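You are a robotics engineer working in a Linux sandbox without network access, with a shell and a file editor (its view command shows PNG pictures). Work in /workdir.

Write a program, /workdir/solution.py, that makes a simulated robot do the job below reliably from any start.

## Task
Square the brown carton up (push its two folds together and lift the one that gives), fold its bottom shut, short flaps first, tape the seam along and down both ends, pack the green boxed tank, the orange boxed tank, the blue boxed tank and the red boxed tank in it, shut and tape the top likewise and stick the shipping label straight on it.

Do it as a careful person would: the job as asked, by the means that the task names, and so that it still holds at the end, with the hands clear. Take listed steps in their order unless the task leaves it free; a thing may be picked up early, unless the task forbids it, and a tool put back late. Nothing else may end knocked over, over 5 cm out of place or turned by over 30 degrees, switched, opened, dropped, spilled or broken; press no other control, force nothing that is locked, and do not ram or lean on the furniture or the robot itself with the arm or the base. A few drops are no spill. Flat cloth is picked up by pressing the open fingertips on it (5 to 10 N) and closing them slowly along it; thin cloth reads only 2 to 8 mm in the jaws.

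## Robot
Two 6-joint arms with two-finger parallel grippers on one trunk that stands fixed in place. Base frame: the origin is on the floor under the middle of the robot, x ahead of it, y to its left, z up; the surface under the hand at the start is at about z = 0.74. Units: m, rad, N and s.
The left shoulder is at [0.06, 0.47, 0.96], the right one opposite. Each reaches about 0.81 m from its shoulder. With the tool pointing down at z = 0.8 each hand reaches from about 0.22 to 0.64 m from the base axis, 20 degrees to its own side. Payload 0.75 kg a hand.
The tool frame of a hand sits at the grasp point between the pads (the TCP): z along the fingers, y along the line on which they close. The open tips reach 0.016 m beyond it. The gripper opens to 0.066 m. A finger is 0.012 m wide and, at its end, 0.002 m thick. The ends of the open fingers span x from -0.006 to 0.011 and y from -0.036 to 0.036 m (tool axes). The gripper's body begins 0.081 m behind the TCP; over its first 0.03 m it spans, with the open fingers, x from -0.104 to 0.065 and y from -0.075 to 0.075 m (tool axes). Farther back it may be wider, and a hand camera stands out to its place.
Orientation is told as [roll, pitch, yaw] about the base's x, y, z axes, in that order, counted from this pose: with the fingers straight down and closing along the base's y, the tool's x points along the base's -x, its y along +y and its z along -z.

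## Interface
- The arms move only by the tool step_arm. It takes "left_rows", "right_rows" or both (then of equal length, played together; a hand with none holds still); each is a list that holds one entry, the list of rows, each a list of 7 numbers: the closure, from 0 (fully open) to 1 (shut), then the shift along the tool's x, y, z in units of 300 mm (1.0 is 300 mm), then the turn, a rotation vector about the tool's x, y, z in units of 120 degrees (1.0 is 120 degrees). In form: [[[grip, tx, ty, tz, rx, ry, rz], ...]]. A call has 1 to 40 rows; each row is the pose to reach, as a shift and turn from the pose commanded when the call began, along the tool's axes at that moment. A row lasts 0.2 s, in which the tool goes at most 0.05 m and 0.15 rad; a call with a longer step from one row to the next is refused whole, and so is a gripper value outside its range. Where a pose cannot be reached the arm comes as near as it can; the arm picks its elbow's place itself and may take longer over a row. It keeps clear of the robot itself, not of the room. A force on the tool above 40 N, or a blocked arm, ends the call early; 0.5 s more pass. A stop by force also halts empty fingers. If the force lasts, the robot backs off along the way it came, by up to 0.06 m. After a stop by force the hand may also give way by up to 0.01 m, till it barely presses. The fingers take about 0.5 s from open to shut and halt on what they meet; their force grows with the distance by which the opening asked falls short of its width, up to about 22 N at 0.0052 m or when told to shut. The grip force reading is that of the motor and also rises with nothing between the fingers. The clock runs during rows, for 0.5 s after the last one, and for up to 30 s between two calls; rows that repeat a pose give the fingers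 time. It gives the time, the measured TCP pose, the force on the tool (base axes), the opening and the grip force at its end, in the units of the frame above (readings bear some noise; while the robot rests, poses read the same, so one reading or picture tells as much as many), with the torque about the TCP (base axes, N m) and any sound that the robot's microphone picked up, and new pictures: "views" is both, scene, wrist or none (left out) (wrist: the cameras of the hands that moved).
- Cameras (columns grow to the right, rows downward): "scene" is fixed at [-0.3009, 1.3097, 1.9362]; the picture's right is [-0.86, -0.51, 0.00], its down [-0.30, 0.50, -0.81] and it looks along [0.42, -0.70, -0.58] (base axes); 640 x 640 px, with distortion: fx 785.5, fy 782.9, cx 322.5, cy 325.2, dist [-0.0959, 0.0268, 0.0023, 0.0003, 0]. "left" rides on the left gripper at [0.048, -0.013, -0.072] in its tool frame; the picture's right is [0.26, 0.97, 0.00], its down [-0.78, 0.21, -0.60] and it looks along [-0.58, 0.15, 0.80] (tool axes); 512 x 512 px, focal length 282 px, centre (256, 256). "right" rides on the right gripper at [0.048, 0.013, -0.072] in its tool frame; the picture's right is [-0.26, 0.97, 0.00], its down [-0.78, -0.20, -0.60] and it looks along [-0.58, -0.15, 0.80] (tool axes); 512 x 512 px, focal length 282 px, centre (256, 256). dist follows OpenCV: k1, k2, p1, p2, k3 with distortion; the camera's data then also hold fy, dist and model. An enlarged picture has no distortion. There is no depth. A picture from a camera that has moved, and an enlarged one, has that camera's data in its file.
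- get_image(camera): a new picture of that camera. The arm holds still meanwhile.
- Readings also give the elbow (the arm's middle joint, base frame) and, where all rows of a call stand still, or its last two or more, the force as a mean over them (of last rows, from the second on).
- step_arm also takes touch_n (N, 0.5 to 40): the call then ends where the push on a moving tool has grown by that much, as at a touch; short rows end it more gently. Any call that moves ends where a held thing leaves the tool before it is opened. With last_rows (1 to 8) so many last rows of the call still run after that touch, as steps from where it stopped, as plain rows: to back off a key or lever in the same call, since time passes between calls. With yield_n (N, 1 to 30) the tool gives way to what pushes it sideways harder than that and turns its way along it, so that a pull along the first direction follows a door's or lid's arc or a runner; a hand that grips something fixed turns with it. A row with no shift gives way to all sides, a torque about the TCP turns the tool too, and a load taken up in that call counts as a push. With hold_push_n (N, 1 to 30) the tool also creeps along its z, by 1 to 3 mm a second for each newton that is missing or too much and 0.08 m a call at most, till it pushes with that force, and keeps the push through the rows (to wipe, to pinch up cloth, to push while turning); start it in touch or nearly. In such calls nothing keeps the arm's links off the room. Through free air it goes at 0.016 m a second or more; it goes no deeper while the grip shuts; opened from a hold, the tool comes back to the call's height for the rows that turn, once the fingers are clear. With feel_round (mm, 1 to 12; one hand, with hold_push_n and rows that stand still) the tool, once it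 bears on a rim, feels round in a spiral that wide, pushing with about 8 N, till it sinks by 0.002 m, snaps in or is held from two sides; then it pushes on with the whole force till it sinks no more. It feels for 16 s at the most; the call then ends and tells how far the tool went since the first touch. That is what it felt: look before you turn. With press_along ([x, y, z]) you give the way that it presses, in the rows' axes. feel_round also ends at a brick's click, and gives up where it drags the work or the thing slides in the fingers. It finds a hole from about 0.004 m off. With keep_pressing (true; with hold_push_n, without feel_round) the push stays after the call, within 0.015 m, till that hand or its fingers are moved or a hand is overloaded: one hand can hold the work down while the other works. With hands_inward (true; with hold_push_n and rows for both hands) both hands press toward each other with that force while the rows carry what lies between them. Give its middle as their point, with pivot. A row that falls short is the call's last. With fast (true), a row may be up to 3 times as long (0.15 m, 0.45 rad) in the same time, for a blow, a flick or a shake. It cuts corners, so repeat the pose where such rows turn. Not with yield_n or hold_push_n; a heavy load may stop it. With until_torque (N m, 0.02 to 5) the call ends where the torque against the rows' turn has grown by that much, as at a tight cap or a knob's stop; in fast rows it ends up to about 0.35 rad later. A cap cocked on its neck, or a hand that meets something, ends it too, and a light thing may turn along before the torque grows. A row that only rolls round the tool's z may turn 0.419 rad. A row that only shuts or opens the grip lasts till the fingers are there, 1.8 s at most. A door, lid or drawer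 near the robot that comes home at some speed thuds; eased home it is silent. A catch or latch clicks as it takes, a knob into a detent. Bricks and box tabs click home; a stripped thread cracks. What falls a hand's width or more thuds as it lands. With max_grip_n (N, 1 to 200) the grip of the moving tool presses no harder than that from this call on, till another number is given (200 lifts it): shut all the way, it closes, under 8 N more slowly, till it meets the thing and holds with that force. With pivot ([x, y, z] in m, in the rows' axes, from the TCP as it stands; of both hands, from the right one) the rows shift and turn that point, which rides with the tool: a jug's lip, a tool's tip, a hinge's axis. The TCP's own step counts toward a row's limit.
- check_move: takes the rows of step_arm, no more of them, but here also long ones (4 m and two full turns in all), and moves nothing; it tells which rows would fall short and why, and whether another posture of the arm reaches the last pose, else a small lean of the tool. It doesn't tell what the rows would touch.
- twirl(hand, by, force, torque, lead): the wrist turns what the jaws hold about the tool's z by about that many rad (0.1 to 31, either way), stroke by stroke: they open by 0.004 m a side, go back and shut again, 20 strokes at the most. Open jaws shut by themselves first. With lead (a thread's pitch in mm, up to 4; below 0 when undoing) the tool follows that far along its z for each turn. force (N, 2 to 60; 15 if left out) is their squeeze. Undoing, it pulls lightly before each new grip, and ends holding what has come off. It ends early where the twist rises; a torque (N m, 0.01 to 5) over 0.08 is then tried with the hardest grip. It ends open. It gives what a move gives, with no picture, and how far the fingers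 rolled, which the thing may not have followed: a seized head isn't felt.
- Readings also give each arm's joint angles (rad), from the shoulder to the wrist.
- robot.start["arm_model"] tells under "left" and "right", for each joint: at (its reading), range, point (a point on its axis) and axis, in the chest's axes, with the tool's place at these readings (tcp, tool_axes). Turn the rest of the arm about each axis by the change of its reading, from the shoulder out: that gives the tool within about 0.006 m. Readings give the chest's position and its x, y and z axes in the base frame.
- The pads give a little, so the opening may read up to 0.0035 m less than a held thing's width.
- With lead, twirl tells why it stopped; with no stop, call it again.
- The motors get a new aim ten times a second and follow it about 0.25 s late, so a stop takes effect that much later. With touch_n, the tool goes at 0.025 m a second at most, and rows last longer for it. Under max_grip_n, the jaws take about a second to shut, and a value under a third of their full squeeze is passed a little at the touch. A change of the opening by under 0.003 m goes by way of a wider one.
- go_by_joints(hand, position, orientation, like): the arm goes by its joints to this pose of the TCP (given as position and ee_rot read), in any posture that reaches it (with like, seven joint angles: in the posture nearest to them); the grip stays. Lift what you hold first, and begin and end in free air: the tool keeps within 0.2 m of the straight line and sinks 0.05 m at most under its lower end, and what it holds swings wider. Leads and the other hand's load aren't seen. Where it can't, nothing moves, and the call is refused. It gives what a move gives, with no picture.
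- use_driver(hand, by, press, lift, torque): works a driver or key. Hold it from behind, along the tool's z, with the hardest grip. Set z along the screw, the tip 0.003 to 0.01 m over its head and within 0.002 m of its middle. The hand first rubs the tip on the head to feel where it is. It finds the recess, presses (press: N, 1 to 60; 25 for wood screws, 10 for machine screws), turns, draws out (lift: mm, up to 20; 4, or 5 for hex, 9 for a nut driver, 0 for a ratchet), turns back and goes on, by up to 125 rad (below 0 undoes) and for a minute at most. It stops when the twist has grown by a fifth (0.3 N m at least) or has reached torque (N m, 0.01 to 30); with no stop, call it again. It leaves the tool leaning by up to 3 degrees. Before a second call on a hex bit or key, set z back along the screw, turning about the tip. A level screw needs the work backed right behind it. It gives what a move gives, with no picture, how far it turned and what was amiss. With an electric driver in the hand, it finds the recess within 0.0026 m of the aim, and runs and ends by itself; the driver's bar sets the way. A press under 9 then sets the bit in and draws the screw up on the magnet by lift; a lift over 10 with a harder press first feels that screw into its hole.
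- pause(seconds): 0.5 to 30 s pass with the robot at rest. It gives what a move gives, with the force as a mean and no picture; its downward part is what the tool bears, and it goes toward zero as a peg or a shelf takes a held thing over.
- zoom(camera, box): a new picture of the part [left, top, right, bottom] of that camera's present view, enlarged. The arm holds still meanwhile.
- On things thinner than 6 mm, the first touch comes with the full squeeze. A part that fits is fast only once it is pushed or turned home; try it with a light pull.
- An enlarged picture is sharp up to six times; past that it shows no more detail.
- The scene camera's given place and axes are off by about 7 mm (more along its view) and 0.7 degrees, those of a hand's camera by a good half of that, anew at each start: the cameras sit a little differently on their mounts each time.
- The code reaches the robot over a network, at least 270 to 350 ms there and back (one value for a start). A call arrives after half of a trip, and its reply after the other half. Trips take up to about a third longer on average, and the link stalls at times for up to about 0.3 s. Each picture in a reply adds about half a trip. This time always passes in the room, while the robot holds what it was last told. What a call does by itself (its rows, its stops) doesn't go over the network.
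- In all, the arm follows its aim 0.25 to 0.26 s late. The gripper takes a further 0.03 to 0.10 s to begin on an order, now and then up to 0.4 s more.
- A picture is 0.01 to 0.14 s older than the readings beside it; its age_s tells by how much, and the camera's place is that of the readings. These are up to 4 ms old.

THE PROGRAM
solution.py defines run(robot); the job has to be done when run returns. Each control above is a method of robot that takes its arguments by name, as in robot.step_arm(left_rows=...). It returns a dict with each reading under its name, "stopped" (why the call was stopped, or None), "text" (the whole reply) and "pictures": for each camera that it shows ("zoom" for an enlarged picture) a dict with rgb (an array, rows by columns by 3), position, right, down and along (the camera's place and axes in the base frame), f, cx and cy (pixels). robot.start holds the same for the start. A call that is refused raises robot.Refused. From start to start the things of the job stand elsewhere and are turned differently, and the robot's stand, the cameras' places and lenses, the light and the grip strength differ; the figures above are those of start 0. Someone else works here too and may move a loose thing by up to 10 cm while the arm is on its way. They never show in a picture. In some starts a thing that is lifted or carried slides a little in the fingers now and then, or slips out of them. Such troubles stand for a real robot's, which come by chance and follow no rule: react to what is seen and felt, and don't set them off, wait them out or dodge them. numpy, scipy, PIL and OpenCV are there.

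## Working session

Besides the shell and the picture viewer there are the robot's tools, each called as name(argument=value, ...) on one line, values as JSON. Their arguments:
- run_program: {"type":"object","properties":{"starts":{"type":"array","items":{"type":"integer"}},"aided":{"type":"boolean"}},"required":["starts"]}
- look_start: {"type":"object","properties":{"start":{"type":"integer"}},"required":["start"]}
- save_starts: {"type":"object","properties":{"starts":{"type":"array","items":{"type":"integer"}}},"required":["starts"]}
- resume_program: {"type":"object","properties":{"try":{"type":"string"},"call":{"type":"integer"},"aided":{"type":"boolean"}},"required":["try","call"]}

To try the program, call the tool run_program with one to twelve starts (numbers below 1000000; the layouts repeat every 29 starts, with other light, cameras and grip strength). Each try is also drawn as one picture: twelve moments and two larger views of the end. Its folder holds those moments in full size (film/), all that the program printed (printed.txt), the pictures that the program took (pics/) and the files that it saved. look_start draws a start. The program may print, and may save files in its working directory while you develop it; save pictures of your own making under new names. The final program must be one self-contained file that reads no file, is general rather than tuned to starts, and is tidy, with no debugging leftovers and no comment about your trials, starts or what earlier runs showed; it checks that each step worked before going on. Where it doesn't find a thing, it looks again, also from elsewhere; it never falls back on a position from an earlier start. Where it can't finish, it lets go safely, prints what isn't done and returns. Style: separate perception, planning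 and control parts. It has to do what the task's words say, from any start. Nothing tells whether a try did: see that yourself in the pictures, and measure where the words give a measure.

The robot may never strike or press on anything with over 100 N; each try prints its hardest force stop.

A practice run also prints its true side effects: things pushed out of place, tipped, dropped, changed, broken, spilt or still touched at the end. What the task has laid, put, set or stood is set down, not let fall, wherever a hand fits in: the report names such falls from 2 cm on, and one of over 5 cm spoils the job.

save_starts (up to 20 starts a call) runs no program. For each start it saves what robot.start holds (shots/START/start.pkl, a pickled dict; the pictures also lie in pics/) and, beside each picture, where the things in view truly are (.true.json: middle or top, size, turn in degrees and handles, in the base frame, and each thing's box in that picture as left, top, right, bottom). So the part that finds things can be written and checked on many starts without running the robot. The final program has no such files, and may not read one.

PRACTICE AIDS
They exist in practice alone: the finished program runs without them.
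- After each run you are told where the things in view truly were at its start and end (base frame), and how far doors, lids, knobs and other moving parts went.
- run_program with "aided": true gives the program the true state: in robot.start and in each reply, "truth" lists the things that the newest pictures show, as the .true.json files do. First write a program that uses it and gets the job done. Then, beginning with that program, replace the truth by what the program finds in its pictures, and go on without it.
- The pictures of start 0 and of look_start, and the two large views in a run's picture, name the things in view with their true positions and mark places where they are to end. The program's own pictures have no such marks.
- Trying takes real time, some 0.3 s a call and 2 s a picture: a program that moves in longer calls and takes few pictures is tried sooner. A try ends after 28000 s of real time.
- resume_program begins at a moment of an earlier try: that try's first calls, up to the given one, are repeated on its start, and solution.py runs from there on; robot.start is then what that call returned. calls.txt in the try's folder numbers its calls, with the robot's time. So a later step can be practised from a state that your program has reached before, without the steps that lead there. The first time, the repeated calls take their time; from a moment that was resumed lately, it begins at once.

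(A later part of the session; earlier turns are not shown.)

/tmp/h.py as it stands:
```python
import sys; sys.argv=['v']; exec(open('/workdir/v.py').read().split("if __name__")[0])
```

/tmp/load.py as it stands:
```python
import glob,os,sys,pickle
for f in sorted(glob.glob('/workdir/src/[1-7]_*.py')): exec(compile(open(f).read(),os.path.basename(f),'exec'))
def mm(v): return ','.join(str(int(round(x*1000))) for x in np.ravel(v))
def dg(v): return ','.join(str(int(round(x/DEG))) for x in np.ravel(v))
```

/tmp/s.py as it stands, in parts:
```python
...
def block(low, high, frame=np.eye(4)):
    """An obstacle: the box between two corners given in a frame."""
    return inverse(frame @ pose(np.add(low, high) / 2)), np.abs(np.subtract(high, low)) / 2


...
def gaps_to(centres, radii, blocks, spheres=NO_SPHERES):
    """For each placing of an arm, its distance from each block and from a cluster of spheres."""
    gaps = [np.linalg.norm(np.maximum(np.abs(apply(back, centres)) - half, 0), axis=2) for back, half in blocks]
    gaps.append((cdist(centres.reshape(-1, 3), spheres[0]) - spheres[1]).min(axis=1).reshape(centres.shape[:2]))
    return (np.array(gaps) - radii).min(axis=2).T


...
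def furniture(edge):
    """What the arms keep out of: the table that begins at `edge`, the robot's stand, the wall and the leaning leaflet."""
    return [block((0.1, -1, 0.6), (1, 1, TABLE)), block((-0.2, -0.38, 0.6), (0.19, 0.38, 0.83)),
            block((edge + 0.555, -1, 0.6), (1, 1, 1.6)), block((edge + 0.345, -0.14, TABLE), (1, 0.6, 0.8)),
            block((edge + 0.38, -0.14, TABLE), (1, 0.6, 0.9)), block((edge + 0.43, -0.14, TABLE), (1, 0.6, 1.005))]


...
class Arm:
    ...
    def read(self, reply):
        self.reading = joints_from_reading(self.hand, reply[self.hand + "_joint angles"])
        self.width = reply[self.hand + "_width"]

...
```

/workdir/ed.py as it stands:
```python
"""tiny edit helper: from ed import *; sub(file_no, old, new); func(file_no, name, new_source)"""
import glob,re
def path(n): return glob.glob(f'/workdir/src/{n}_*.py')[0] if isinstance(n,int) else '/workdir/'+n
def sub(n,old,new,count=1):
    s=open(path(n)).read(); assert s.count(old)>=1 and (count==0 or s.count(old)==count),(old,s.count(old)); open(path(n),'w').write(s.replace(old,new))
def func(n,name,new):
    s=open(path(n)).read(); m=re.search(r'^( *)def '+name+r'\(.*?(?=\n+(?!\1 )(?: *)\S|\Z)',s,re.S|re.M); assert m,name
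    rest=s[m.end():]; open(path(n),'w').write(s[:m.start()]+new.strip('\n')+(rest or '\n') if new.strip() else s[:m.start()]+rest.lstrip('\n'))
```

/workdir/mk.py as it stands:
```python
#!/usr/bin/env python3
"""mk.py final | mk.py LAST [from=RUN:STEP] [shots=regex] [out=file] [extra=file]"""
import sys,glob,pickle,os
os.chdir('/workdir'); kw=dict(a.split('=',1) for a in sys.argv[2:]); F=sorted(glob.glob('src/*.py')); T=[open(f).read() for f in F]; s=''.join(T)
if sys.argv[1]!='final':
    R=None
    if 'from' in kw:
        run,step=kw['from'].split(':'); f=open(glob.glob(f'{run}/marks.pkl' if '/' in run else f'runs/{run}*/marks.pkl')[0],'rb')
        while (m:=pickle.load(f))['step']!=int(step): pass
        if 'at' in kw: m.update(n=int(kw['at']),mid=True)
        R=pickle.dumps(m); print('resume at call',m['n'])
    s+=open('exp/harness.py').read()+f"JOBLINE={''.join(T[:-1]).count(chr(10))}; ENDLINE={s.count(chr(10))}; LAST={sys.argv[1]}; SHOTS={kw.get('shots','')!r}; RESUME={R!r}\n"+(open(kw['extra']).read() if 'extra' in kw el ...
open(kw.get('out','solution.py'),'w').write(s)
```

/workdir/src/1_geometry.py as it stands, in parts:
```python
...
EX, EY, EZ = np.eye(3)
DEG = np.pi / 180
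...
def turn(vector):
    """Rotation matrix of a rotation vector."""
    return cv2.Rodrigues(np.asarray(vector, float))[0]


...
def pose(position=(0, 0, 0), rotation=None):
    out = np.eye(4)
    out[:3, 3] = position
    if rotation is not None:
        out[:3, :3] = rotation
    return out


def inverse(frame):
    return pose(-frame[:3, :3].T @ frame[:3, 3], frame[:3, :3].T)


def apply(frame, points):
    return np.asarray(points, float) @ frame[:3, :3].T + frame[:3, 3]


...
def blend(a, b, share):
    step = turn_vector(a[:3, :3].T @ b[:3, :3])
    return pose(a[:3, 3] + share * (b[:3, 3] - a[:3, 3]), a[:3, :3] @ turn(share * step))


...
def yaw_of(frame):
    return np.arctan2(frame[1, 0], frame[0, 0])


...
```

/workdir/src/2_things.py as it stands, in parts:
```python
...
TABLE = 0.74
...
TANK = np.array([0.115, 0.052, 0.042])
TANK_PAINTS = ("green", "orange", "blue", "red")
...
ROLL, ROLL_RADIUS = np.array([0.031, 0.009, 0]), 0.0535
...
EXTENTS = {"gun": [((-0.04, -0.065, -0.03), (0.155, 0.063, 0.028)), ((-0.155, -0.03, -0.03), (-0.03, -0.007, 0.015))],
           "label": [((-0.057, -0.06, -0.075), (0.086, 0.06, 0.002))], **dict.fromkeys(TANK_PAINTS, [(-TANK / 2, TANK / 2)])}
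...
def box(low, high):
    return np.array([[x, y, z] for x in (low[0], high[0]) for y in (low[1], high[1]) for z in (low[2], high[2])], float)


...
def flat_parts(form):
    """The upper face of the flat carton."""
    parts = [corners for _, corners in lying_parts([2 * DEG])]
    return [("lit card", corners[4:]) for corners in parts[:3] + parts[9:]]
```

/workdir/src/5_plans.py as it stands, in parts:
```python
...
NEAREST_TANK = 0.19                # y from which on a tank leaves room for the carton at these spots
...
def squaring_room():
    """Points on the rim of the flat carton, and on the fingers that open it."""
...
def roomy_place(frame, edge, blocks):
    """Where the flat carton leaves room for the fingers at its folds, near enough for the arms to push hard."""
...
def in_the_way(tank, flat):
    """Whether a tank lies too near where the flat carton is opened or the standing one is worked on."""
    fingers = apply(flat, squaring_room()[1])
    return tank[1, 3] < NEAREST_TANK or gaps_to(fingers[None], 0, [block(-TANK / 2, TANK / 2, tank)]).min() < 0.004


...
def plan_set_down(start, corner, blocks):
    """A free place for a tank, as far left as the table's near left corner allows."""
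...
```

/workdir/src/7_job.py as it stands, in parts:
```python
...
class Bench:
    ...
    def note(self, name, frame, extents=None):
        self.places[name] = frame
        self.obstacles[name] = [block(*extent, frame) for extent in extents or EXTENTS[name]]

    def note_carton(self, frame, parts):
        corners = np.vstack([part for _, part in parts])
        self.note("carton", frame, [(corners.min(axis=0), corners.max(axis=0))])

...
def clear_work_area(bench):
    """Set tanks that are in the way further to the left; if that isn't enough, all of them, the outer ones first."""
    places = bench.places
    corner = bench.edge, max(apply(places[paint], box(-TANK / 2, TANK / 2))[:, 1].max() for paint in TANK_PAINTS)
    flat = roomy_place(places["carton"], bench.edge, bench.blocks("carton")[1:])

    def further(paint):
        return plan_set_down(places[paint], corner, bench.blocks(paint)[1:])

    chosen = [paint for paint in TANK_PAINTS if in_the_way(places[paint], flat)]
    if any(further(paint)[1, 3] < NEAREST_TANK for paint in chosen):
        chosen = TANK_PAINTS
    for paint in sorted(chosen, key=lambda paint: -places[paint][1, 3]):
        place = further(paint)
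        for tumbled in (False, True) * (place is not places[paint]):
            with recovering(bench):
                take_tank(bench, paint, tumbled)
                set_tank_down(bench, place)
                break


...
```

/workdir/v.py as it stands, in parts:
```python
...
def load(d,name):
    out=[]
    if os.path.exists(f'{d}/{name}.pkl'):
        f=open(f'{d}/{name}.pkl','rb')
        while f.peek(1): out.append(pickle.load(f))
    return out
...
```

View /tmp/m.png

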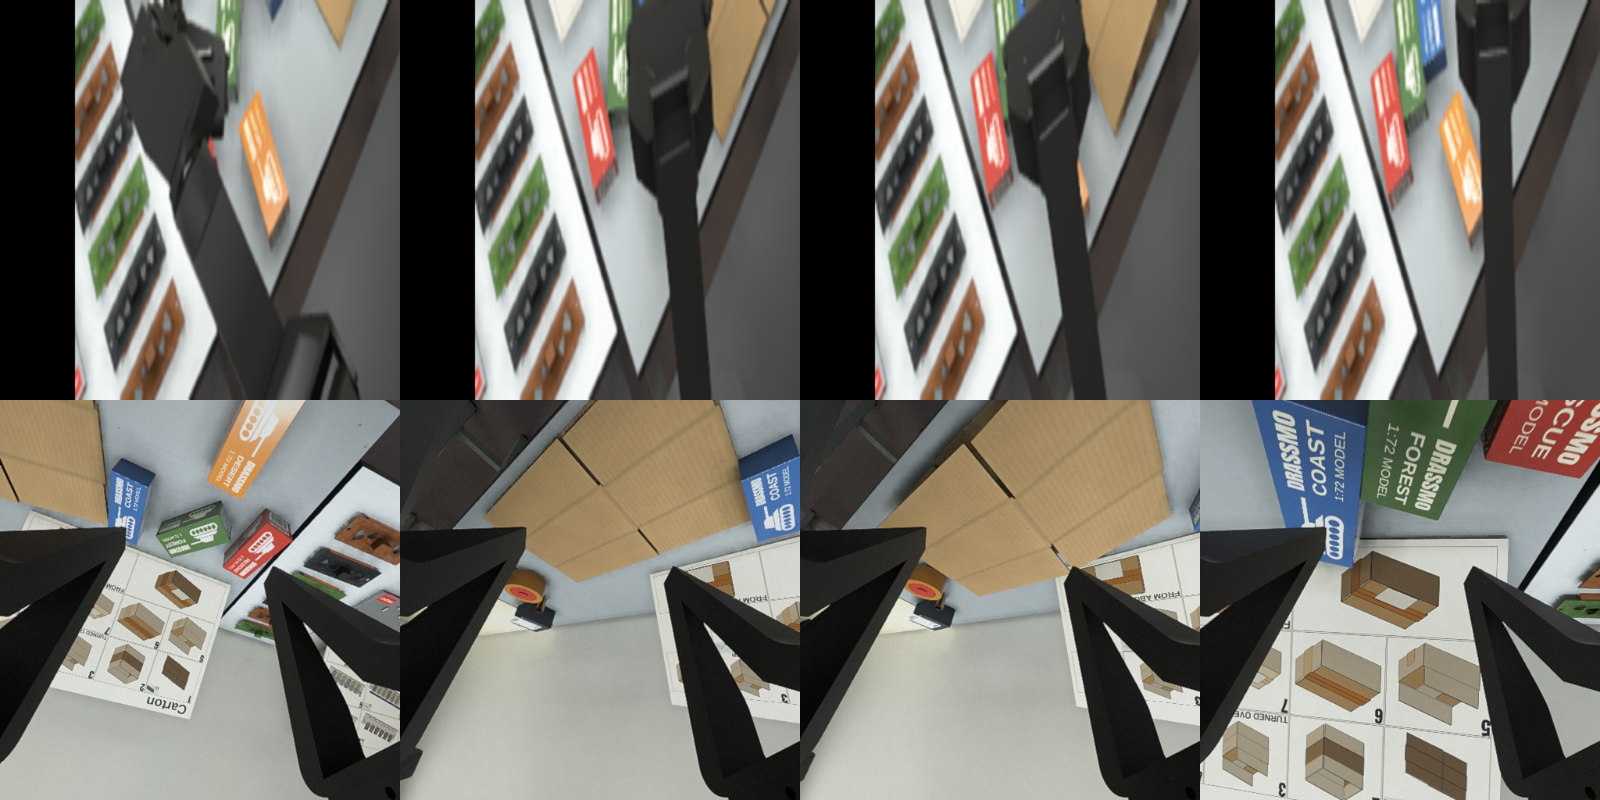

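```bash
cd /workdir; sed -n 112,141p src/5_plans.py; sed -n 165,200p src/7_job.py; cat > /tmp/w8.py <<'E'
exec(open('/tmp/load.py').read())
import json
L=json.load(open('sim/layouts.json')); print(L['16'] if isinstance(L,dict) else L[16])
E
python3 /tmp/w8.py; cat sim/mklayouts.py | cut -c1-220 | head -20
```

```text
    dips = 15 * cos(roll) + np.array([-0.6, 1]) * (angle / 2 - diagonal(angle)[1]) * sin(roll)
    tools = cradles(middle @ about(0 * EZ, roll * DEG * EY), 0 * EZ, angle, 0, dips, (FULL_OPENING,) * 2, (back, back))
    return {hand: tool @ about(TIP, -EY * 20 * DEG * sin(roll)) for hand, tool in tools.items()}


def squaring_room():
    """Points on the rim of the flat carton, and on the fingers that open it."""
    rim = [(x, y, 0.003) for x in np.linspace(-0.13, 0.13, 9) for y in (0.128, 0.05, -0.288)]
    tools = [*on_flat(np.eye(4), AT_FOLDS, (0, 0)).values()]
    tools += [lying_cradles(pose(x * EX), 25, (0.003, 0))["left"] for x in (0.005, 0.02)]
    fingers = [apply(tool, corners[8::3]) for tool in tools
               for length in (0, 0.02, 0.04, 0.055) for _, corners in finger_parts(FULL_OPENING, length)]
    return np.array(rim), np.vstack(fingers)


def roomy_place(frame, edge, blocks):
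    """Where the flat carton leaves room for the fingers at its folds, near enough for the arms to push hard."""
    options = np.array([(x, frame[1, 3] + y, yaw) for x in np.arange(max(edge + 0.07, 0.39), 0.47, 0.01)
                        for y in np.arange(-0.08, 0.141, 0.005) for yaw in (-0.1, -0.05, 0, 0.05, 0.1)])
    places = [pose((x, y, TABLE), turn(yaw * EZ)) for x, y, yaw in options]

    def lack(points):
        gaps = gaps_to(np.vstack([apply(place, points) for place in places])[:, None], 0, blocks).min(axis=1)
        return np.maximum(0.012 - gaps, 0).reshape(len(places), -1)

    rim, fingers = map(lack, squaring_room())
    off_middle = np.abs(options - (0.405, np.clip(frame[1, 3], 0.02, 0.08), 0))
    return places[np.argmin(8 * rim.max(axis=1) + 0.1 * (rim.sum(axis=1) + fingers.sum(axis=1)) + off_middle @ (0.12, 0.03, 0.04))]


def slide_flat_carton(bench, angle, end):
    """Press the lying carton flat and drag it to a place."""
    rig, start, tops = bench.rig, bench.places["carton"], np.array([0.007, 0.009])
    on = partial(dragging_flat, far=comfort("left", [dragging_flat(start, tops, False)["left"]]) < 0.06)
    bench.travel(on(start, tops + 0.03 + SHORT * sin(angle)))
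    rig.move(on(start, tops), speed=0.03)
    rig.push({hand: -5 * EZ for hand in HANDS})
    rig.move(paths([on(blend(start, end, share), tops) for share in (0.5, 1)]), speed=0.04, spin=0.2)
    rig.move(on(end, tops + 0.04), speed=0.06, push=NO_PUSH)
    bench.note_carton(end, flat_parts(()))


def bring_flat_carton(bench, angle):
    """Have the carton lie flat where there is room at both of its folds; returns its frame there."""
    for _ in range(3):
        end = roomy_place(bench.places["carton"], bench.edge, bench.blocks("carton")[1:])
        if angle > 8 or not is_near(bench.places["carton"], end, 0.008, 2.3):
            slide_flat_carton(bench, angle, end)
        frame, angle = bench.find_lying_carton(2)
        if is_near(frame, end, 0.018, 5):
            break
    return frame


def folds_held(rig, frame):
    """Whether the flat carton is still between the fingertips."""
    return (rig["left"].tip - rig["right"].tip) @ frame[:3, 1] > LONG + SHORT - 0.004


def push_folds(bench, frame, force):
    """Push the two folds together till the right one gives. Returns the tips' heights on the table, or None if one slid off."""
    rig, ys, closed = bench.rig, AT_FOLDS, (0.135, -0.276)
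    bench.travel(on_flat(frame, (0.1, -0.27), (0.05, 0.05)))
    rig.move(paths([on_flat(frame, y, (z, z)) for y, z in (((0.1, -0.27), 0.016), (ys, 0.014), (ys, 0.006))]), speed=0.05)
    rig.settle(*HANDS)
    rig.move(on_flat(frame, ys, (0, 0)), speed=0.01, push={hand: -5 * EZ for hand in HANDS})
{'room': [0.0, 0.0], 'carton': [[0.358, 0.056, 0.742], -76.0], 'label': [[0.592, -0.463, 0.815], -100.0], 'gun': [[0.492, -0.287, 0.769], 1.0], 'tanks': {'green': [[0.357, 0.273, 0.761], -12.0], 'orange': [[0.366, 0.408, 0.761], 89.0], 'blue': [[0.498, 0.264, 0.761], 5.0], 'red': [[0.497, 0.388, 0.761], -107.0]}, 'q': {'left': [0.208, 0.049, 0.0, 1.545, -0.002, 1.569, 0.206], 'right': [1.082, 0.45, 0.0, 1.0, 0.003, 1.712, 1.073]}}
import json,pickle,glob,numpy as np,sys
sys.path.insert(0,'/workdir/exp'); from recs import recs
out={}
for d in sorted(glob.glob('/workdir/shots/*'),key=lambda p:int(p.split('/')[-1])):
    n=int(d.split('/')[-1]); T=[]
    for f in glob.glob(d+'/pics/*.true.json'): T+=json.load(open(f))['things']
    for r in sorted(glob.glob(f'/workdir/runs/*_start{n}/rec.pkl')):
        try:
            for x in recs(r.split('/')[-2])[:25]: T+=[t for t in x.get('truth') or [] if t['name'] in('red tape gun','leaflet','shipping label')]
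        except Exception as e: pass
    get=lambda name:next((t for t in T if t['name']==name),None); pr=lambda t:t and [t['centre'],t['yaw']]
    tanks={tuple(t['centre']):t for t in T if t['name']=='boxed tank'}; ts=sorted(tanks.values(),key=lambda t:t['centre'][0]); ts=sorted(ts[:2],key=lambda t:t['centre'][1])+sorted(ts[2:],key=lambda t:t['centre'][1])
    st=pickle.load(open(d+'/start.pkl','rb')); lf=get('leaflet')
    room=[round(lf['centre'][0]-.684,3),round(lf['centre'][1]-.26,3)] if lf else {0:[0,0],2:[0,-.05],3:[.05,0],4:[.05,-.1],6:[.05,0]}.get(n)
    out[n]=dict(room=room or [0,0],carton=pr(get('brown carton')),label=pr(get('shipping label')),gun=pr(get('red tape gun')),tanks=dict(zip(('green','orange','blue','red'),map(pr,ts))),q={h:st[h+'_joint angles'] for h i
    print(n,room,out[n]['carton'],out[n]['gun'],out[n]['label'],len(ts))
    r=out[n]['room']; out[n]['gun']=out[n]['gun'] or [[.459+r[0],-.316+r[1],.769],2]; out[n]['label']=out[n]['label'] or [[.555+r[0],-.45+r[1],.815],-90]
json.dump(out,open('/workdir/sim/layouts.json','w'))
```

```bash
cd /workdir; cat > /tmp/addl.py <<'E'
import json
L=json.load(open('sim/layouts.json'))
def add(n,room,c,lab,gun,ts):
    L[str(n)]=dict(room=room,carton=[[*c[:2],.742],c[2]],label=[[*lab[:2],.815],lab[2]],gun=[[*gun[:2],.769],gun[2]],tanks={p:[[*t[:2],.761],t[2]] for p,t in zip(('green','orange','blue','red'),ts)},q=L['16']['q'])
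add(19,[0,-.05],(.376,.035,-84),(.616,-.524,-76),(.498,-.333,7),[(.357,.232,18),(.334,.351,-35),(.498,.268,-138),(.487,.397,-177)])
add(20,[0,0],(.441,.055,-83),(.594,-.471,-83),(.437,-.297,-4),[(.482,.342,-44),(.33,.36,-4),(.484,.231,178),(.465,.449,-9)])
add(21,[.05,-.05],(.49,.02,-90),(.605,-.5,-90),(.512,-.368,-4),[(.4,.225,3),(.377,.334,-171),(.547,.225,-3),(.518,.382,-9)])
add(22,[0,-.05],(.466,.024,-88),(.592,-.53,-85),(.46,-.37,0),[(.355,.235,-19),(.322,.358,109),(.498,.234,9),(.518,.353,94)])
add(23,[0,0],(.349,.083,-77),(.623,-.454,-92),(.462,-.308,4),[(.362,.267,9),(.301,.392,-73),(.497,.275,-3),(.474,.365,174)])
add(24,[0,-.15],(.457,-.084,-92),(.673,-.521,-76),(.442,-.45,13),[(.354,.106,0),(.478,.3,-4),(.508,.102,7),(.505,.216,4)])
add(25,[.1,-.1],(.48,-.047,-88),(.599,-.579,-89),(.56,-.42,0),[(.437,.191,-22),(.498,.318,-142),(.595,.174,42),(.632,.364,73)])
add(26,[0,0],(.406,.049,-101),(.539,-.475,-82),(.46,-.33,0),[(.486,.238,5),(.343,.307,-46),(.487,.354,158),(.394,.451,-178)])
add(27,[.05,-.05],(.49,.02,-90),(.605,-.5,-90),(.509,-.367,-4),[(.4,.225,3),(.34,.344,-98),(.551,.282,96),(.561,.408,11)])
json.dump(L,open('sim/layouts.json','w'))
E
python3 /tmp/addl.py; cat > /tmp/w8.py <<'E'
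exec(open('/tmp/load.py').read())
import json
L=json.load(open('sim/layouts.json'))['20']
for dx,dy in((0,0),(.005,.005),(-.005,-.005),(0,.01),(0,-.01)):
    P={p:pose(np.add(t[0],(dx,dy,0)),turn(t[1]*DEG*EZ)) for p,t in L['tanks'].items()}
    P['gun']=pose(np.add(L['gun'][0],(dx,dy,0)),turn(L['gun'][1]*DEG*EZ)); 
    C=pose((L['carton'][0][0]+dx,L['carton'][0][1]+dy,TABLE),turn((L['carton'][1]+90)*DEG*EZ))
    def blocks(*but): return furniture(.245+dx)+[block(*e,P[n]) for n in P if n not in but for e in EXTENTS[n]]
    flat=roomy_place(C,.245+dx,blocks()[1:]); corner=.245+dx,max(apply(P[p],box(-TANK/2,TANK/2))[:,1].max() for p in TANK_PAINTS)
    print(mm(flat[:2,3]),dg(yaw_of(flat)),[(p,mm((f:=plan_set_down(P[p],corner,blocks(p)[1:]))[:2,3]),f is P[p]) for p in TANK_PAINTS if in_the_way(P[p],flat)])
E
python3 /tmp/w8.py; sed -n 100,131p src/7_job.py
```

```text
410,145 -3 [('green', '485,352', False), ('blue', '385,271', False)]
400,150 -3 [('blue', '390,276', False)]
390,140 -3 [('blue', '380,266', False)]
410,155 -3 [('green', '485,362', False), ('blue', '385,281', False)]
410,135 -3 [('green', '485,342', False), ('blue', '385,261', False)]
        return untaped_spots(top_of(carton), pictures) == 0

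    def survey(self):
        """Calibrate the arms on the flat carton and find all things."""
        rig, middle, pictures = self.rig, np.array([0.44, -0.06, TABLE]), []
        self.park("right")
        for hand, side in SIDE.items():
            own = [picture for azimuth, dip, distance, spin in SURVEY_VIEWS
                   for picture in self.look([hand], middle, dip, distance, azimuth=-side * azimuth, spin=-side * spin)]
            rig[hand].gain = colour_gain([picture.raw for picture in own])
            pictures += own
            self.park(hand)
        calibrate(rig.arms, pictures, {}, [40])
        flat = next(search(flat_parts(()), pose(middle + 0.06 * EY), 0.18, 0.5, pictures))
        flat = calibrate(rig.arms, pictures, {"carton": (flat_parts(()), flat)}, [40, 18])[0]["carton"]
        things = {"carton": (flat_parts(()), flat)}
        areas = {"left": pose((0.46, flat[1, 3] + 0.29, TABLE + TANK[2] / 2)), "right": pose((0.53, flat[1, 3] - 0.4, TABLE + GUN_HEIGHT))}
        wide = {hand: [picture for aside in (-25, 25) for picture in self.look([hand], area[:3, 3], 55, 0.38, aside)]
                for hand, area in areas.items()}
        wanted = [(paint, tank_parts(paint), "left", areas["left"], {"swing": 1.47}) for paint in TANK_PAINTS]
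        wanted += [("gun", gun_parts, "right", areas["right"], {}),
                   ("label", label_parts, "right", pose((0.6, -0.48, TABLE + LABEL_HEIGHT)), {"context": feeder_parts})]
        for name, model, hand, near, options in wanted:
            self.places[name], seen = near, locate(model, near, wide[hand], radius=0.2, **options)
            seen = seen if seen.good else self.find(name, model, [hand], 55, 0.36, **options)
            things[name] = model(())[::2], seen.frame
        frames, agreeing = calibrate(rig.arms, pictures + wide["left"] + wide["right"], things, [10, 6])
        if min(agreeing.values()) < 7:
            raise Trouble("the arms can't be calibrated on what the cameras show")
        self.edge, self.obstacles = table_edge(pictures), {}
        self.note_carton(frames.pop("carton"), flat_parts(()))
        for name, frame in frames.items():
```

```bash
cd /workdir; ./mk.py 1
```

```text
(no output)
```

run_program(starts=[20], aided=true)

```text
start 20: the program ran to its end; ended at 259 s after 119 calls; force stops 0; side effects: none; picture: runs/075_start20/film.png
truly, at the start (base frame, m): brown carton middle [0.441, 0.055, 0.742], turned -83.0 degrees; boxed tank middle [0.482, 0.342, 0.761], turned -44.0 degrees; brown carton inside top [0.397, 0.05, 0.823], turned -83.0 degrees; boxed tank middle [0.33, 0.36, 0.761], turned -4.0 degrees; boxed tank middle [0.484, 0.231, 0.761], turned 178.0 degrees; boxed tank middle [0.465, 0.449, 0.761], turned -9.0 degrees; shipping label middle [0.594, -0.471, 0.815], turned -83.0 degrees; brown carton back bottom flap middle [0.369, -0.114, 0.751], turned to 0.0 degrees (shut 90.0, open 0.0); brown carton front bottom flap middle [0.35, 0.045, 0.742], turned to 0.0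 degrees (shut 90.0, open 0.0); brown carton left bottom flap middle [0.349, 0.09, 0.748], turned to 0.0 degrees (shut 90.0, open 0.0); brown carton back wall middle [0.459, -0.103, 0.751], turned to 178.0 degrees (shut 90.0, open 0.0); brown carton left wall middle [0.436, 0.1, 0.748], turned to 2.0 degrees (shut 90.0, open 0.0); spray mask middle [0.375, 0.62, 0.754], turned -89.0 degrees; leaflet middle [0.688, 0.256, 0.873], turned -90.0 degrees; brown carton back top flap middle [0.55, -0.093, 0.751], turned to 0.0 degrees (shut 90.0, open 0.0); spray mask middle [0.445, 0.62, 0.754], turned -88.0 degrees
truly, at the end (base frame, m): brown carton middle [0.3, -0.043, 0.871], turned -108.0 degrees; boxed tank middle [0.487, 0.399, 0.761], turned -10.0 degrees; brown carton inside top [0.378, -0.068, 0.916], turned -108.0 degrees; boxed tank middle [0.33, 0.36, 0.761], turned -4.0 degrees; boxed tank middle [0.497, 0.344, 0.761], turned 170.0 degrees; boxed tank middle [0.467, 0.456, 0.761], turned -10.0 degrees; shipping label middle [0.594, -0.471, 0.815], turned -83.0 degrees; brown carton right bottom flap middle [0.341, -0.182, 0.959], turned to 0.1 degrees (shut 90.0, open 0.0); brown carton left bottom flap middle [0.418, 0.059, 0.959], turned to -0.1 degrees (shut 90.0, open 0.0); brown carton front bottom flap middle [0.3, -0.043, 0.963], turned to 0.4 degrees (shut 90.0, open 0.0); brown carton right wall middle [0.341, -0.182, 0.871], turned to 94.8 degrees (shut 90.0, open 0.0); brown carton left wall middle [0.418, 0.059, 0.871], turned to 94.8 degrees (shut 90.0, open 0.0); brown carton back bottom flap middle [0.459, -0.08, 0.963], turned to 0.1 degrees (shut 90.0, open 0.0); brown carton right top flap middle [0.341, -0.182, 0.784], turned to -0.0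 degrees (shut 90.0, open 0.0); brown carton back wall middle [0.459, -0.08, 0.871], turned to 85.2 degrees (shut 90.0, open 0.0); brown carton left top flap middle [0.418, 0.059, 0.784], turned to -0.1 degrees (shut 90.0, open 0.0)
truly, parts that move: brown carton back bottom flap turns from 90 (shut) to 0 (open) degrees: 0 at the start, 0 to 0.1 on the way, 0.1 at the end; brown carton front bottom flap turns from 90 (shut) to 0 (open) degrees: 0 at the start, 0 to 0.4 on the way, 0.4 at the end; brown carton left bottom flap turns from 90 (shut) to 0 (open) degrees: 0 at the start, -0.1 to 0 on the way, -0.1 at the end; brown carton back wall turns from 90 (shut) to 0 (open) degrees: 178 at the start, 45 to 178 on the way, 85.2 at the end; brown carton left wall turns from 90 (shut) to 0 (open) degrees: 2 at the start, 2 to 135 on the way, 94.8 at the end; brown carton back top flap turns from 90 (shut) to 0 (open) degrees: 0 at the start, 0 to 1.6 on the way, 1.3 at the end; brown carton left top flap turns from 90 (shut) to 0 (open) degrees: 0 at the start, -0.1 to 0 on the way, -0.1 at the end; brown carton front top flap turns from 90 (shut) to 0 (open) degrees: 0 at the start, 0 to 0.2 on the way, 0.2 at the end
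```

```bash
cd /workdir; ./mk.py final; ./v.py log 075; ./v.py seen 075 '' | cut -c1-150; cat > /tmp/w9.py <<'E'
exec(open('/tmp/h.py').read())
exec(open('/tmp/load.py').read())
d='runs/075_start20'
B=load(d,'marks')[1]['bench']; P=B['places']
print({n:(mm(f[:2,3]),dg(yaw_of(f))) for n,f in P.items()},B['edge'])
def blocks(*but): return furniture(B['edge'])+[b for n,bs in B['obstacles'].items() if n not in but for b in bs]
flat=roomy_place(P['carton'],B['edge'],blocks('carton')[1:]); corner=B['edge'],max(apply(P[p],box(-TANK/2,TANK/2))[:,1].max() for p in TANK_PAINTS)
print(mm(flat[:2,3]),dg(yaw_of(flat)),[(p,mm((f:=plan_set_down(P[p],corner,blocks(p)[1:]))[:2,3]),f is P[p]) for p in TANK_PAINTS if in_the_way(P[p],flat)])
last=None
for r in load(d,'rec'):
    T=sorted((mm(t['centre'][:2]),t['yaw']) for t in r.get('truth') or [] if t['name'] in('boxed tank',))
    if len(T)==4 and T!=last: print(r['n'],r['who'],T); last=T
E
python3 /tmp/w9.py
```

```text
20 | S0@0 | S1@37 edge 250 | S2@119
20 33 tank_ 0.99/92 485,342,761 -45  | true d3,0,0 -1
20 33 tank_ 0.71/84 334,360,761 -3  | true d4,0,0 1
20 33 tank_ 0.99/76 487,231,761 -1  | true d3,0,0 1
20 33 tank_ 0.90/91 470,449,761 -10  | true d5,0,0 -1
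20 37 gun_p 0.73/191 443,-299,769 -3  | true d9,-3,0 -0
20 37 label 0.98/80 594,-474,815 7  | true d0,-3,0 -0
20 47 lying 0.89/268 397,134,740 1 3 | true d1,0,-2 -0
20 68 lying 0.99/250 403,181,740 -1 3 | true d0,-1,-2 -1
20 78 lying 1.00/316 397,142,740 -2 3 | true d0,-1,-2 -1
20 102 lying 0.94/267 407,134,740 -3 22 | true d0,-2,-2 -1
20 119 carto 0.91/243 379,-63,870 72 5,-1,2,1,0,0,1,0,-1 | true 380,-62,871 az252 th95 b-0,0,0,0 u-0,-0,_,_
{'green': ('484,342', '-44'), 'orange': ('332,360', '-4'), 'blue': ('485,230', '-2'), 'red': ('468,448', '-10'), 'gun': ('439,-296', '-3'), 'label': ('593,-471', '7'), 'carton': ('441,54', '6')} 0.25000000000000006
390,139 0 []
1 survey:105 [('330,360', -4.0), ('465,449', -9.0), ('482,342', -44.0), ('484,231', 178.0)]
42 slide_flat_carton:172 [('330,360', -4.0), ('465,449', -9.0), ('474,284', -180.0), ('476,367', -40.0)]
43 slide_flat_carton:173 [('330,360', -4.0), ('465,449', -9.0), ('474,286', 179.0), ('476,368', -39.0)]
50 push_folds:198 [('330,360', -4.0), ('465,449', -9.0), ('481,375', -29.0), ('483,311', 158.0)]
51 push_folds:199 [('330,360', -4.0), ('465,449', -9.0), ('481,375', -29.0), ('484,311', 158.0)]
52 push_folds:199 [('330,360', -4.0), ('465,449', -9.0), ('481,376', -29.0), ('484,311', 158.0)]
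53 push_folds:199 [('330,360', -4.0), ('465,449', -9.0), ('481,376', -29.0), ('484,312', 158.0)]
54 push_folds:200 [('330,360', -4.0), ('465,449', -9.0), ('482,376', -29.0), ('484,312', 158.0)]
55 push_folds:202 [('330,360', -4.0), ('465,449', -10.0), ('482,377', -27.0), ('485,314', 158.0)]
56 push_folds:203 [('330,360', -4.0), ('465,449', -10.0), ('483,378', -25.0), ('486,318', 158.0)]
57 push_folds:204 [('330,360', -4.0), ('465,449', -10.0), ('483,379', -25.0), ('486,318', 158.0)]
58 push_folds:205 [('330,360', -4.0), ('465,449', -10.0), ('483,379', -25.0), ('486,318', 157.0)]
59 push_folds:208 [('330,360', -4.0), ('465,449', -10.0), ('484,379', -24.0), ('486,321', 157.0)]
60 push_folds:208 [('330,360', -4.0), ('465,449', -10.0), ('484,381', -23.0), ('488,323', 157.0)]
61 push_folds:208 [('330,360', -4.0), ('465,449', -10.0), ('485,387', -16.0), ('492,331', 165.0)]
62 lift_fold:224 [('330,360', -4.0), ('465,449', -10.0), ('485,392', -11.0), ('493,337', 170.0)]
85 push_folds:202 [('330,360', -4.0), ('465,449', -10.0), ('485,392', -11.0), ('493,337', 169.0)]
86 push_folds:203 [('330,360', -4.0), ('465,449', -10.0), ('485,392', -11.0), ('493,338', 169.0)]
87 push_folds:204 [('330,360', -4.0), ('465,450', -10.0), ('485,392', -11.0), ('493,338', 169.0)]
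88 push_folds:205 [('330,360', -4.0), ('465,450', -10.0), ('485,393', -11.0), ('493,338', 169.0)]
89 push_folds:208 [('330,360', -4.0), ('466,452', -11.0), ('486,395', -11.0), ('494,341', 169.0)]
90 push_folds:208 [('330,360', -4.0), ('466,453', -11.0), ('486,396', -11.0), ('494,342', 169.0)]
91 push_folds:208 [('330,360', -4.0), ('466,453', -11.0), ('486,397', -11.0), ('494,342', 169.0)]
93 lift_fold:217 [('330,360', -4.0), ('467,456', -10.0), ('487,399', -10.0), ('497,344', 170.0)]
```

```bash
cd /workdir; grep -n "def layout" -A22 sim/mc.py | cut -c1-230; grep -n "def set_tank_down" -A14 src/7_job.py; grep -n "    def blocks" -A4 src/7_job.py; grep -n "    def find(" -A14 src/7_job.py
```

```text
556:def set_tank_down(bench, place):
557-    rig, paint, tool = bench.rig, bench.rig["left"].held, place @ bench.rig["left"].grip
558-    bench.travel({"left": shifted(tool, 0.06 * EZ)})
559-    rig.settle("left")
560-    rig.move({"left": tool}, speed=0.05)
561-    rig["left"].carry(None)
562-    rig.set_jaws(left=FULL_OPENING)
563-    rig.shift({"left": 0.06 * EZ}, speed=0.1)
564-    bench.note(paint, place)
565-
566-
567-def clear_work_area(bench):
568-    """Set tanks that are in the way further to the left; if that isn't enough, all of them, the outer ones first."""
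569-    places = bench.places
570-    corner = bench.edge, max(apply(places[paint], box(-TANK / 2, TANK / 2))[:, 1].max() for paint in TANK_PAINTS)
42:    def blocks(self, *without):
43-        return furniture(self.edge) + [one for name, own in self.obstacles.items() if name not in without for one in own]
44-
45-    def travel(self, tools, **options):
46-        for hand, tool in tools.items():
64:    def find(self, name, model, hands, dip, distance, middle=np.zeros(3), **options):
65-        """Look for a thing round its last known place, or where a part of it showed, from one side after another."""
66-        near = hint = self.places[name]
67-        earlier = []
68-        for aside, lower, further in ((0, 0, 0), (30, 6, 0.03), (-30, 6, 0.06), (0, 0, 0.14), (-15, 12, 0.02), (55, -8, 0.04)):
69-            new = self.look(hands, apply(hint, middle), dip - lower, distance + further, aside)
70-            for pictures in [new] + [earlier + new] * bool(earlier):
71-                seen = locate(model, near, pictures, radius=0.22 if earlier else 0.13, **options)
72-                if seen.good:
73-                    return seen
74-            earlier, hint = new, seen.frame if seen.support > 0.3 else near
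75-        raise Trouble(f"the {name} {'tank ' * (name in TANK_PAINTS)}isn't to be seen")
76-
77-    def find_lying_carton(self, angle):
78-        seen = self.find("carton", lying_parts, HANDS, 45, 0.4, np.array([0, -0.08, 0.02]), form=[angle * DEG], unsure=[0.2])
```

```bash
cd /workdir; grep -n "tanks\|layout" sim/mc.py | cut -c1-260 | head -14; python3 - <<'E'
import json
L=json.load(open('/workdir/sim/layouts.json'))
for n,l in L.items():
    if int(n)<29:
        r=l['room']; print(n,'C',round(l['carton'][0][0]-r[0],3),round(l['carton'][0][1]-r[1],3),'G',round(l['gun'][0][0]-r[0],3),round(l['gun'][0][1]-r[1],3),l['gun'][1],end=' | ')
E
```

```text
2:"""mc.py FIRST LAST [wide]: kinematic Monte Carlo over layouts; prints troubles and tight spots"""
6:LAY={k:v for k,v in json.load(open('/workdir/sim/layouts.json')).items() if int(k)<29}; WIDE='wide' in sys.argv
22:        draws.update({p:(lambda v=v:flat(v[0][0]-L['room'][0]+rx+U(-.025,.025),v[0][1]-L['room'][1]+ry+U(-.025,.025),U(-180,180),TABLE+TANK[2]/2)) for p,v in L['tanks'].items()})
0 C 0.44 0.07 G 0.459 -0.316 2.0 | 1 C 0.38 0.065 G 0.533 -0.31 -3.0 | 2 C 0.412 0.034 G 0.563 -0.293 -6.0 | 3 C 0.384 0.084 G 0.46 -0.263 -3.0 | 4 C 0.44 0.07 G 0.459 -0.316 2.0 | 5 C 0.362 0.092 G 0.509 -0.311 -3.0 | 6 C 0.44 0.07 G 0.459 -0.316 2.0 | 7 C 0.44 0.07 G 0.459 -0.316 2.0 | 8 C 0.347 0.06 G 0.554 -0.287 12.0 | 9 C 0.44 0.07 G 0.459 -0.316 2 | 10 C 0.444 0.03 G 0.428 -0.33 3 | 11 C 0.44 0.07 G 0.459 -0.316 2.0 | 12 C 0.404 0.06 G 0.459 -0.316 2.0 | 13 C 0.421 0.037 G 0.48 -0.306 -3.0 | 14 C 0.359 0.076 G 0.467 -0.315 1.0 | 15 C 0.415 0.059 G 0.459 -0.316 2.0 | 16 C 0.358 0.056 G 0.492 -0.287 1.0 | 17 C 0.388 0.067 G 0.554 -0.3 1.0 | 18 C 0.413 0.046 G 0.453 -0.292 -5 | 19 C 0.376 0.085 G 0.498 -0.283 7 | 20 C 0.441 0.055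 G 0.437 -0.297 -4 | 21 C 0.44 0.07 G 0.462 -0.318 -4 | 22 C 0.466 0.074 G 0.46 -0.32 0 | 23 C 0.349 0.083 G 0.462 -0.308 4 | 24 C 0.457 0.066 G 0.442 -0.3 13 | 25 C 0.38 0.053 G 0.46 -0.32 0 | 26 C 0.406 0.049 G 0.46 -0.33 0 | 27 C 0.44 0.07 G 0.459 -0.317 -4 | 
```

```bash
cd /workdir; sed -n 8,32p sim/mc.py | cut -c1-250; cat > /tmp/p1.py <<'E'
import sys,json,os
os.environ['OMP_NUM_THREADS']='1'
SRC=sys.argv[1]; a,b=map(int,sys.argv[2:4])
import glob
for f in sorted(glob.glob(f'/workdir/{SRC}/[1-7]_*.py')): exec(compile(open(f).read(),os.path.basename(f),'exec'))
def mm(v): return ','.join(str(int(round(x*1000))) for x in np.ravel(v))
LAY={int(k):v for k,v in json.load(open('/workdir/sim/layouts.json')).items() if int(k)<28}
class B(Bench):
    def __init__(s): s.places={}; s.obstacles={}; s.moved=[]
def take_tank(b,p,t=False): b.held=p
def set_tank_down(b,place): b.note(b.held,place); b.moved.append(b.held[0])
def depth(points,name,f):
    p=apply(inverse(f),points)
    if name=='gun':
        d=np.maximum(ROLL_RADIUS-np.linalg.norm((p-ROLL)[:,:2],axis=1),np.minimum(p-EXTENTS['gun'][1][0],EXTENTS['gun'][1][1]-p)[:,:2].min(axis=1)); d=np.minimum(d,.028-p[:,2])
    else: d=np.minimum((TANK/2-np.abs(p))[:,:2].min(axis=1),TANK[2]/2-p[:,2])
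    return d.max()
dense=np.array([(x,y,.003) for x in np.linspace(-.13,.13,27) for y in np.linspace(-.288,.128,42)])
for n in range(a,b):
    R=np.random.default_rng(n); L=LAY[n%28]; d=np.r_[R.uniform(-.01,.01,2),0]; j=.003 if n<112 else .02
    b=B(); b.edge=.247+L['room'][0]+d[0]+R.uniform(-.004,.004)
    at=lambda t,k=j,a=1:pose(t[0]+d+np.r_[R.uniform(-k,k,2),0],turn((t[1]+R.uniform(-a,a))*DEG*EZ))
    C=at(([*L['carton'][0][:2],TABLE],L['carton'][1]+90),.002); b.note_carton(C,flat_parts(()))
    for name,t in [('gun',L['gun']),('label',L['label']),*L['tanks'].items()]:
        for k in range(200):
            f=at(t,j*(k<199),(180 if name in TANK_PAINTS else 10)*(n>=112)*(k<199)+1)
            pts=apply(f,np.array([(x,y,0) for x in np.linspace(-.0575,.0575,7) for y in(-.026,.026)]))
            if depth(apply(C,dense),name if name=='gun' else 'green',f)<-.002 and (name not in TANK_PAINTS or (pts[:,0].min()>b.edge+.01 and gaps_to(pts[None],0,b.blocks('carton')[1:]).min()>.02)): break
        b.note(name,f)
    clear_work_area(b); end=roomy_place(C,b.edge,b.blocks('carton')[1:])
    swept=np.vstack([apply(blend(C,end,s),dense) for s in(.33,.66,1)]); fing=apply(end,squaring_room()[1])
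    D={(w,name):depth(p,name,b.places[name]) for w,p in(('C',swept),('F',fing)) for name in('gun',*TANK_PAINTS)}
    print(n,n%28,mm(end[:2,3]-d[:2]),''.join(b.moved) or '-',*[f'BAD{w}.{k}={v*1000:.0f}' for (w,k),v in D.items() if v>.002],*['BADnear']*int(min(b.places[p][1,3] for p in TANK_PAINTS)<NEAREST_TANK-.01),flush=True)
E
time python3 /tmp/p1.py src 0 28 | tr '\n' '|'
```

```text
def pts(name,F): return np.vstack([apply(F,np.array([(x,y,(lo[2]+hi[2])/2) for x in np.linspace(lo[0],hi[0],9) for y in np.linspace(lo[1],hi[1],9)])) for lo,hi in EXT[name]])
EXT=dict(EXTENTS,carton=[((-.13,-.288,0),(.13,.128,.01))])
def clash(name,F,W):
    for o,G in W.items():
        if o==name: continue
        for a,A,b,B in((name,F,o,G),(o,G,name,F)):
            p=apply(inverse(B),pts(a,A))[:,:2]
            if any(((p>np.array(lo[:2])-.008)&(p<np.array(hi[:2])+.008)).all(axis=1).any() for lo,hi in EXT[b]): return True
def sample(rng):
    U=rng.uniform; rx,ry=rng.choice([0,.05,.1],p=[.45,.35,.2]),rng.choice([0,-.05,-.1,-.15],p=[.4,.2,.2,.2])
    if WIDE: rx,ry=U(-.02,.12),U(-.17,.05)
    while True:
        W={'carton':flat(rx+U(.345,.45),ry+U(.03,.095),U(-15,20),TABLE)}; L=LAY[rng.choice(list(LAY))]
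        draws={'gun':lambda:flat(rx+U(.42,.57),ry+U(-.335,-.26),U(-8,14),TABLE+GUN_HEIGHT),'label':lambda:flat(rx+U(.46,.67),ry+U(-.485,-.38),U(-16,10),TABLE+LABEL_HEIGHT)}
        draws.update({p:(lambda v=v:flat(v[0][0]-L['room'][0]+rx+U(-.025,.025),v[0][1]-L['room'][1]+ry+U(-.025,.025),U(-180,180),TABLE+TANK[2]/2)) for p,v in L['tanks'].items()})
        for n,d in draws.items():
            for _ in range(30):
                F=d()
                if not clash(n,F,W): W[n]=F; break
        if len(W)==7: return (rx,ry),W
def where(tb=None):
    fr=[f for f in (traceback.extract_tb(tb) if tb else traceback.extract_stack()) if f.filename.startswith('7_') and f.name not in('recovering','<listcomp>')]
    return ' '.join(f'{f.name}:{f.lineno}' for f in fr)
class Robot:
    class Refused(Exception): pass
0 0 397,56 - BADF.gun=4|1 1 400,-16 -|2 2 405,-46 - BADC.gun=11|3 3 438,91 bg BADF.green=10|4 4 391,5 g|5 5 394,60 -|6 6 399,72 -|7 7 407,59 - BADF.gun=7|8 8 416,-29 -|9 9 403,61 - BADF.gun=4|10 10 391,-10 orgb|11 11 417,9 b BADF.gun=7|12 12 415,49 g|13 13 383,20 gb|14 14 383,52 -|15 15 396,4 b|16 16 389,76 gb|17 17 393,61 -|18 18 402,-2 orbg|19 19 392,34 g|20 20 414,95 ogb|21 21 394,1 -|22 22 413,4 - BADF.gun=7|23 23 396,59 g BADF.gun=5|24 24 403,-9 rgb|25 25 415,-9 gb|26 26 400,40 g BADF.gun=3|27 27 396,7 -|
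real	0m23.243s
user	0m22.018s
sys	0m1.098s
```

```bash
cd /workdir; cat > /tmp/e4.py <<'E'
from ed import *
sub(5,'for y in (0.128, 0.05, -0.288)]','for y in (0.128, 0.085, 0.045, -0.288)]')
sub(5,'"""Points on the rim of the flat carton, and','"""Points on the ends of the flat carton, and')
sub(5,'''    fingers = apply(flat, squaring_room()[1])
    return tank[1, 3] < NEAREST_TANK or gaps_to(fingers[None],''','''    room = apply(flat, np.vstack(squaring_room()))
    return tank[1, 3] < NEAREST_TANK or gaps_to(room[None],''')
sub(7,'if any(further(paint)[1, 3] < NEAREST_TANK for paint in chosen):','if any(in_the_way(further(paint), flat) for paint in chosen):')
E
PYTHONPATH=. python3 /tmp/e4.py; (python3 /tmp/p1.py old/src_074 0 224 > /tmp/pa.txt & python3 /tmp/p1.py src 0 224 > /tmp/pb.txt; wait); for f in a b; do echo == $f; grep -E "BAD[CF]\.(green|orange|blue|red)|BADnear|gun=[1-9][0-9]" /tmp/p$f.txt | tr '\n' '|'; echo; awk '{s+=($4=="-")?0:length($4)}END{print s/NR}' /tmp/p$f.txt; done
```

```text
== a
2 2 405,-46 - BADC.gun=11|3 3 438,91 bg BADF.green=10|30 2 405,-45 - BADC.gun=11|31 3 412,89 g BADF.green=8|44 16 398,80 gb BADF.blue=3|48 20 412,71 b BADF.gun=15|58 2 404,-45 - BADC.gun=11|59 3 438,97 g BADF.green=12|76 20 384,143 - BADC.blue=26|86 2 398,-42 - BADC.gun=11|87 3 389,83 g BADF.green=10|104 20 383,145 - BADC.blue=26|132 20 397,141 - BADC.blue=25|142 2 410,-40 - BADC.gun=11|145 5 398,69 - BADC.blue=5|158 18 391,-73 gb BADnear|171 3 418,99 g BADF.green=10|178 10 395,-66 gb BADnear|188 20 408,61 b BADF.gun=14|191 23 401,73 - BADC.blue=7 BADF.gun=7 BADF.green=12|219 23 406,62 g BADC.blue=2 BADF.gun=7|
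0.964286
== b
2 2 405,-46 - BADC.gun=11|3 3 398,86 robg BADF.green=5|30 2 405,-45 - BADC.gun=11|58 2 404,-45 - BADC.gun=11|59 3 398,97 robg BADF.green=4|76 20 404,68 b BADF.gun=12|86 2 398,-42 - BADC.gun=11|87 3 399,93 robg BADF.green=2|142 2 410,-40 - BADC.gun=11|145 5 398,69 - BADC.blue=5|158 18 391,-73 gb BADnear|178 10 395,-66 gb BADnear|188 20 408,61 b BADF.gun=14|191 23 441,73 b BADF.gun=11|219 23 406,62 g BADC.blue=2 BADF.gun=7|
1.17411
```

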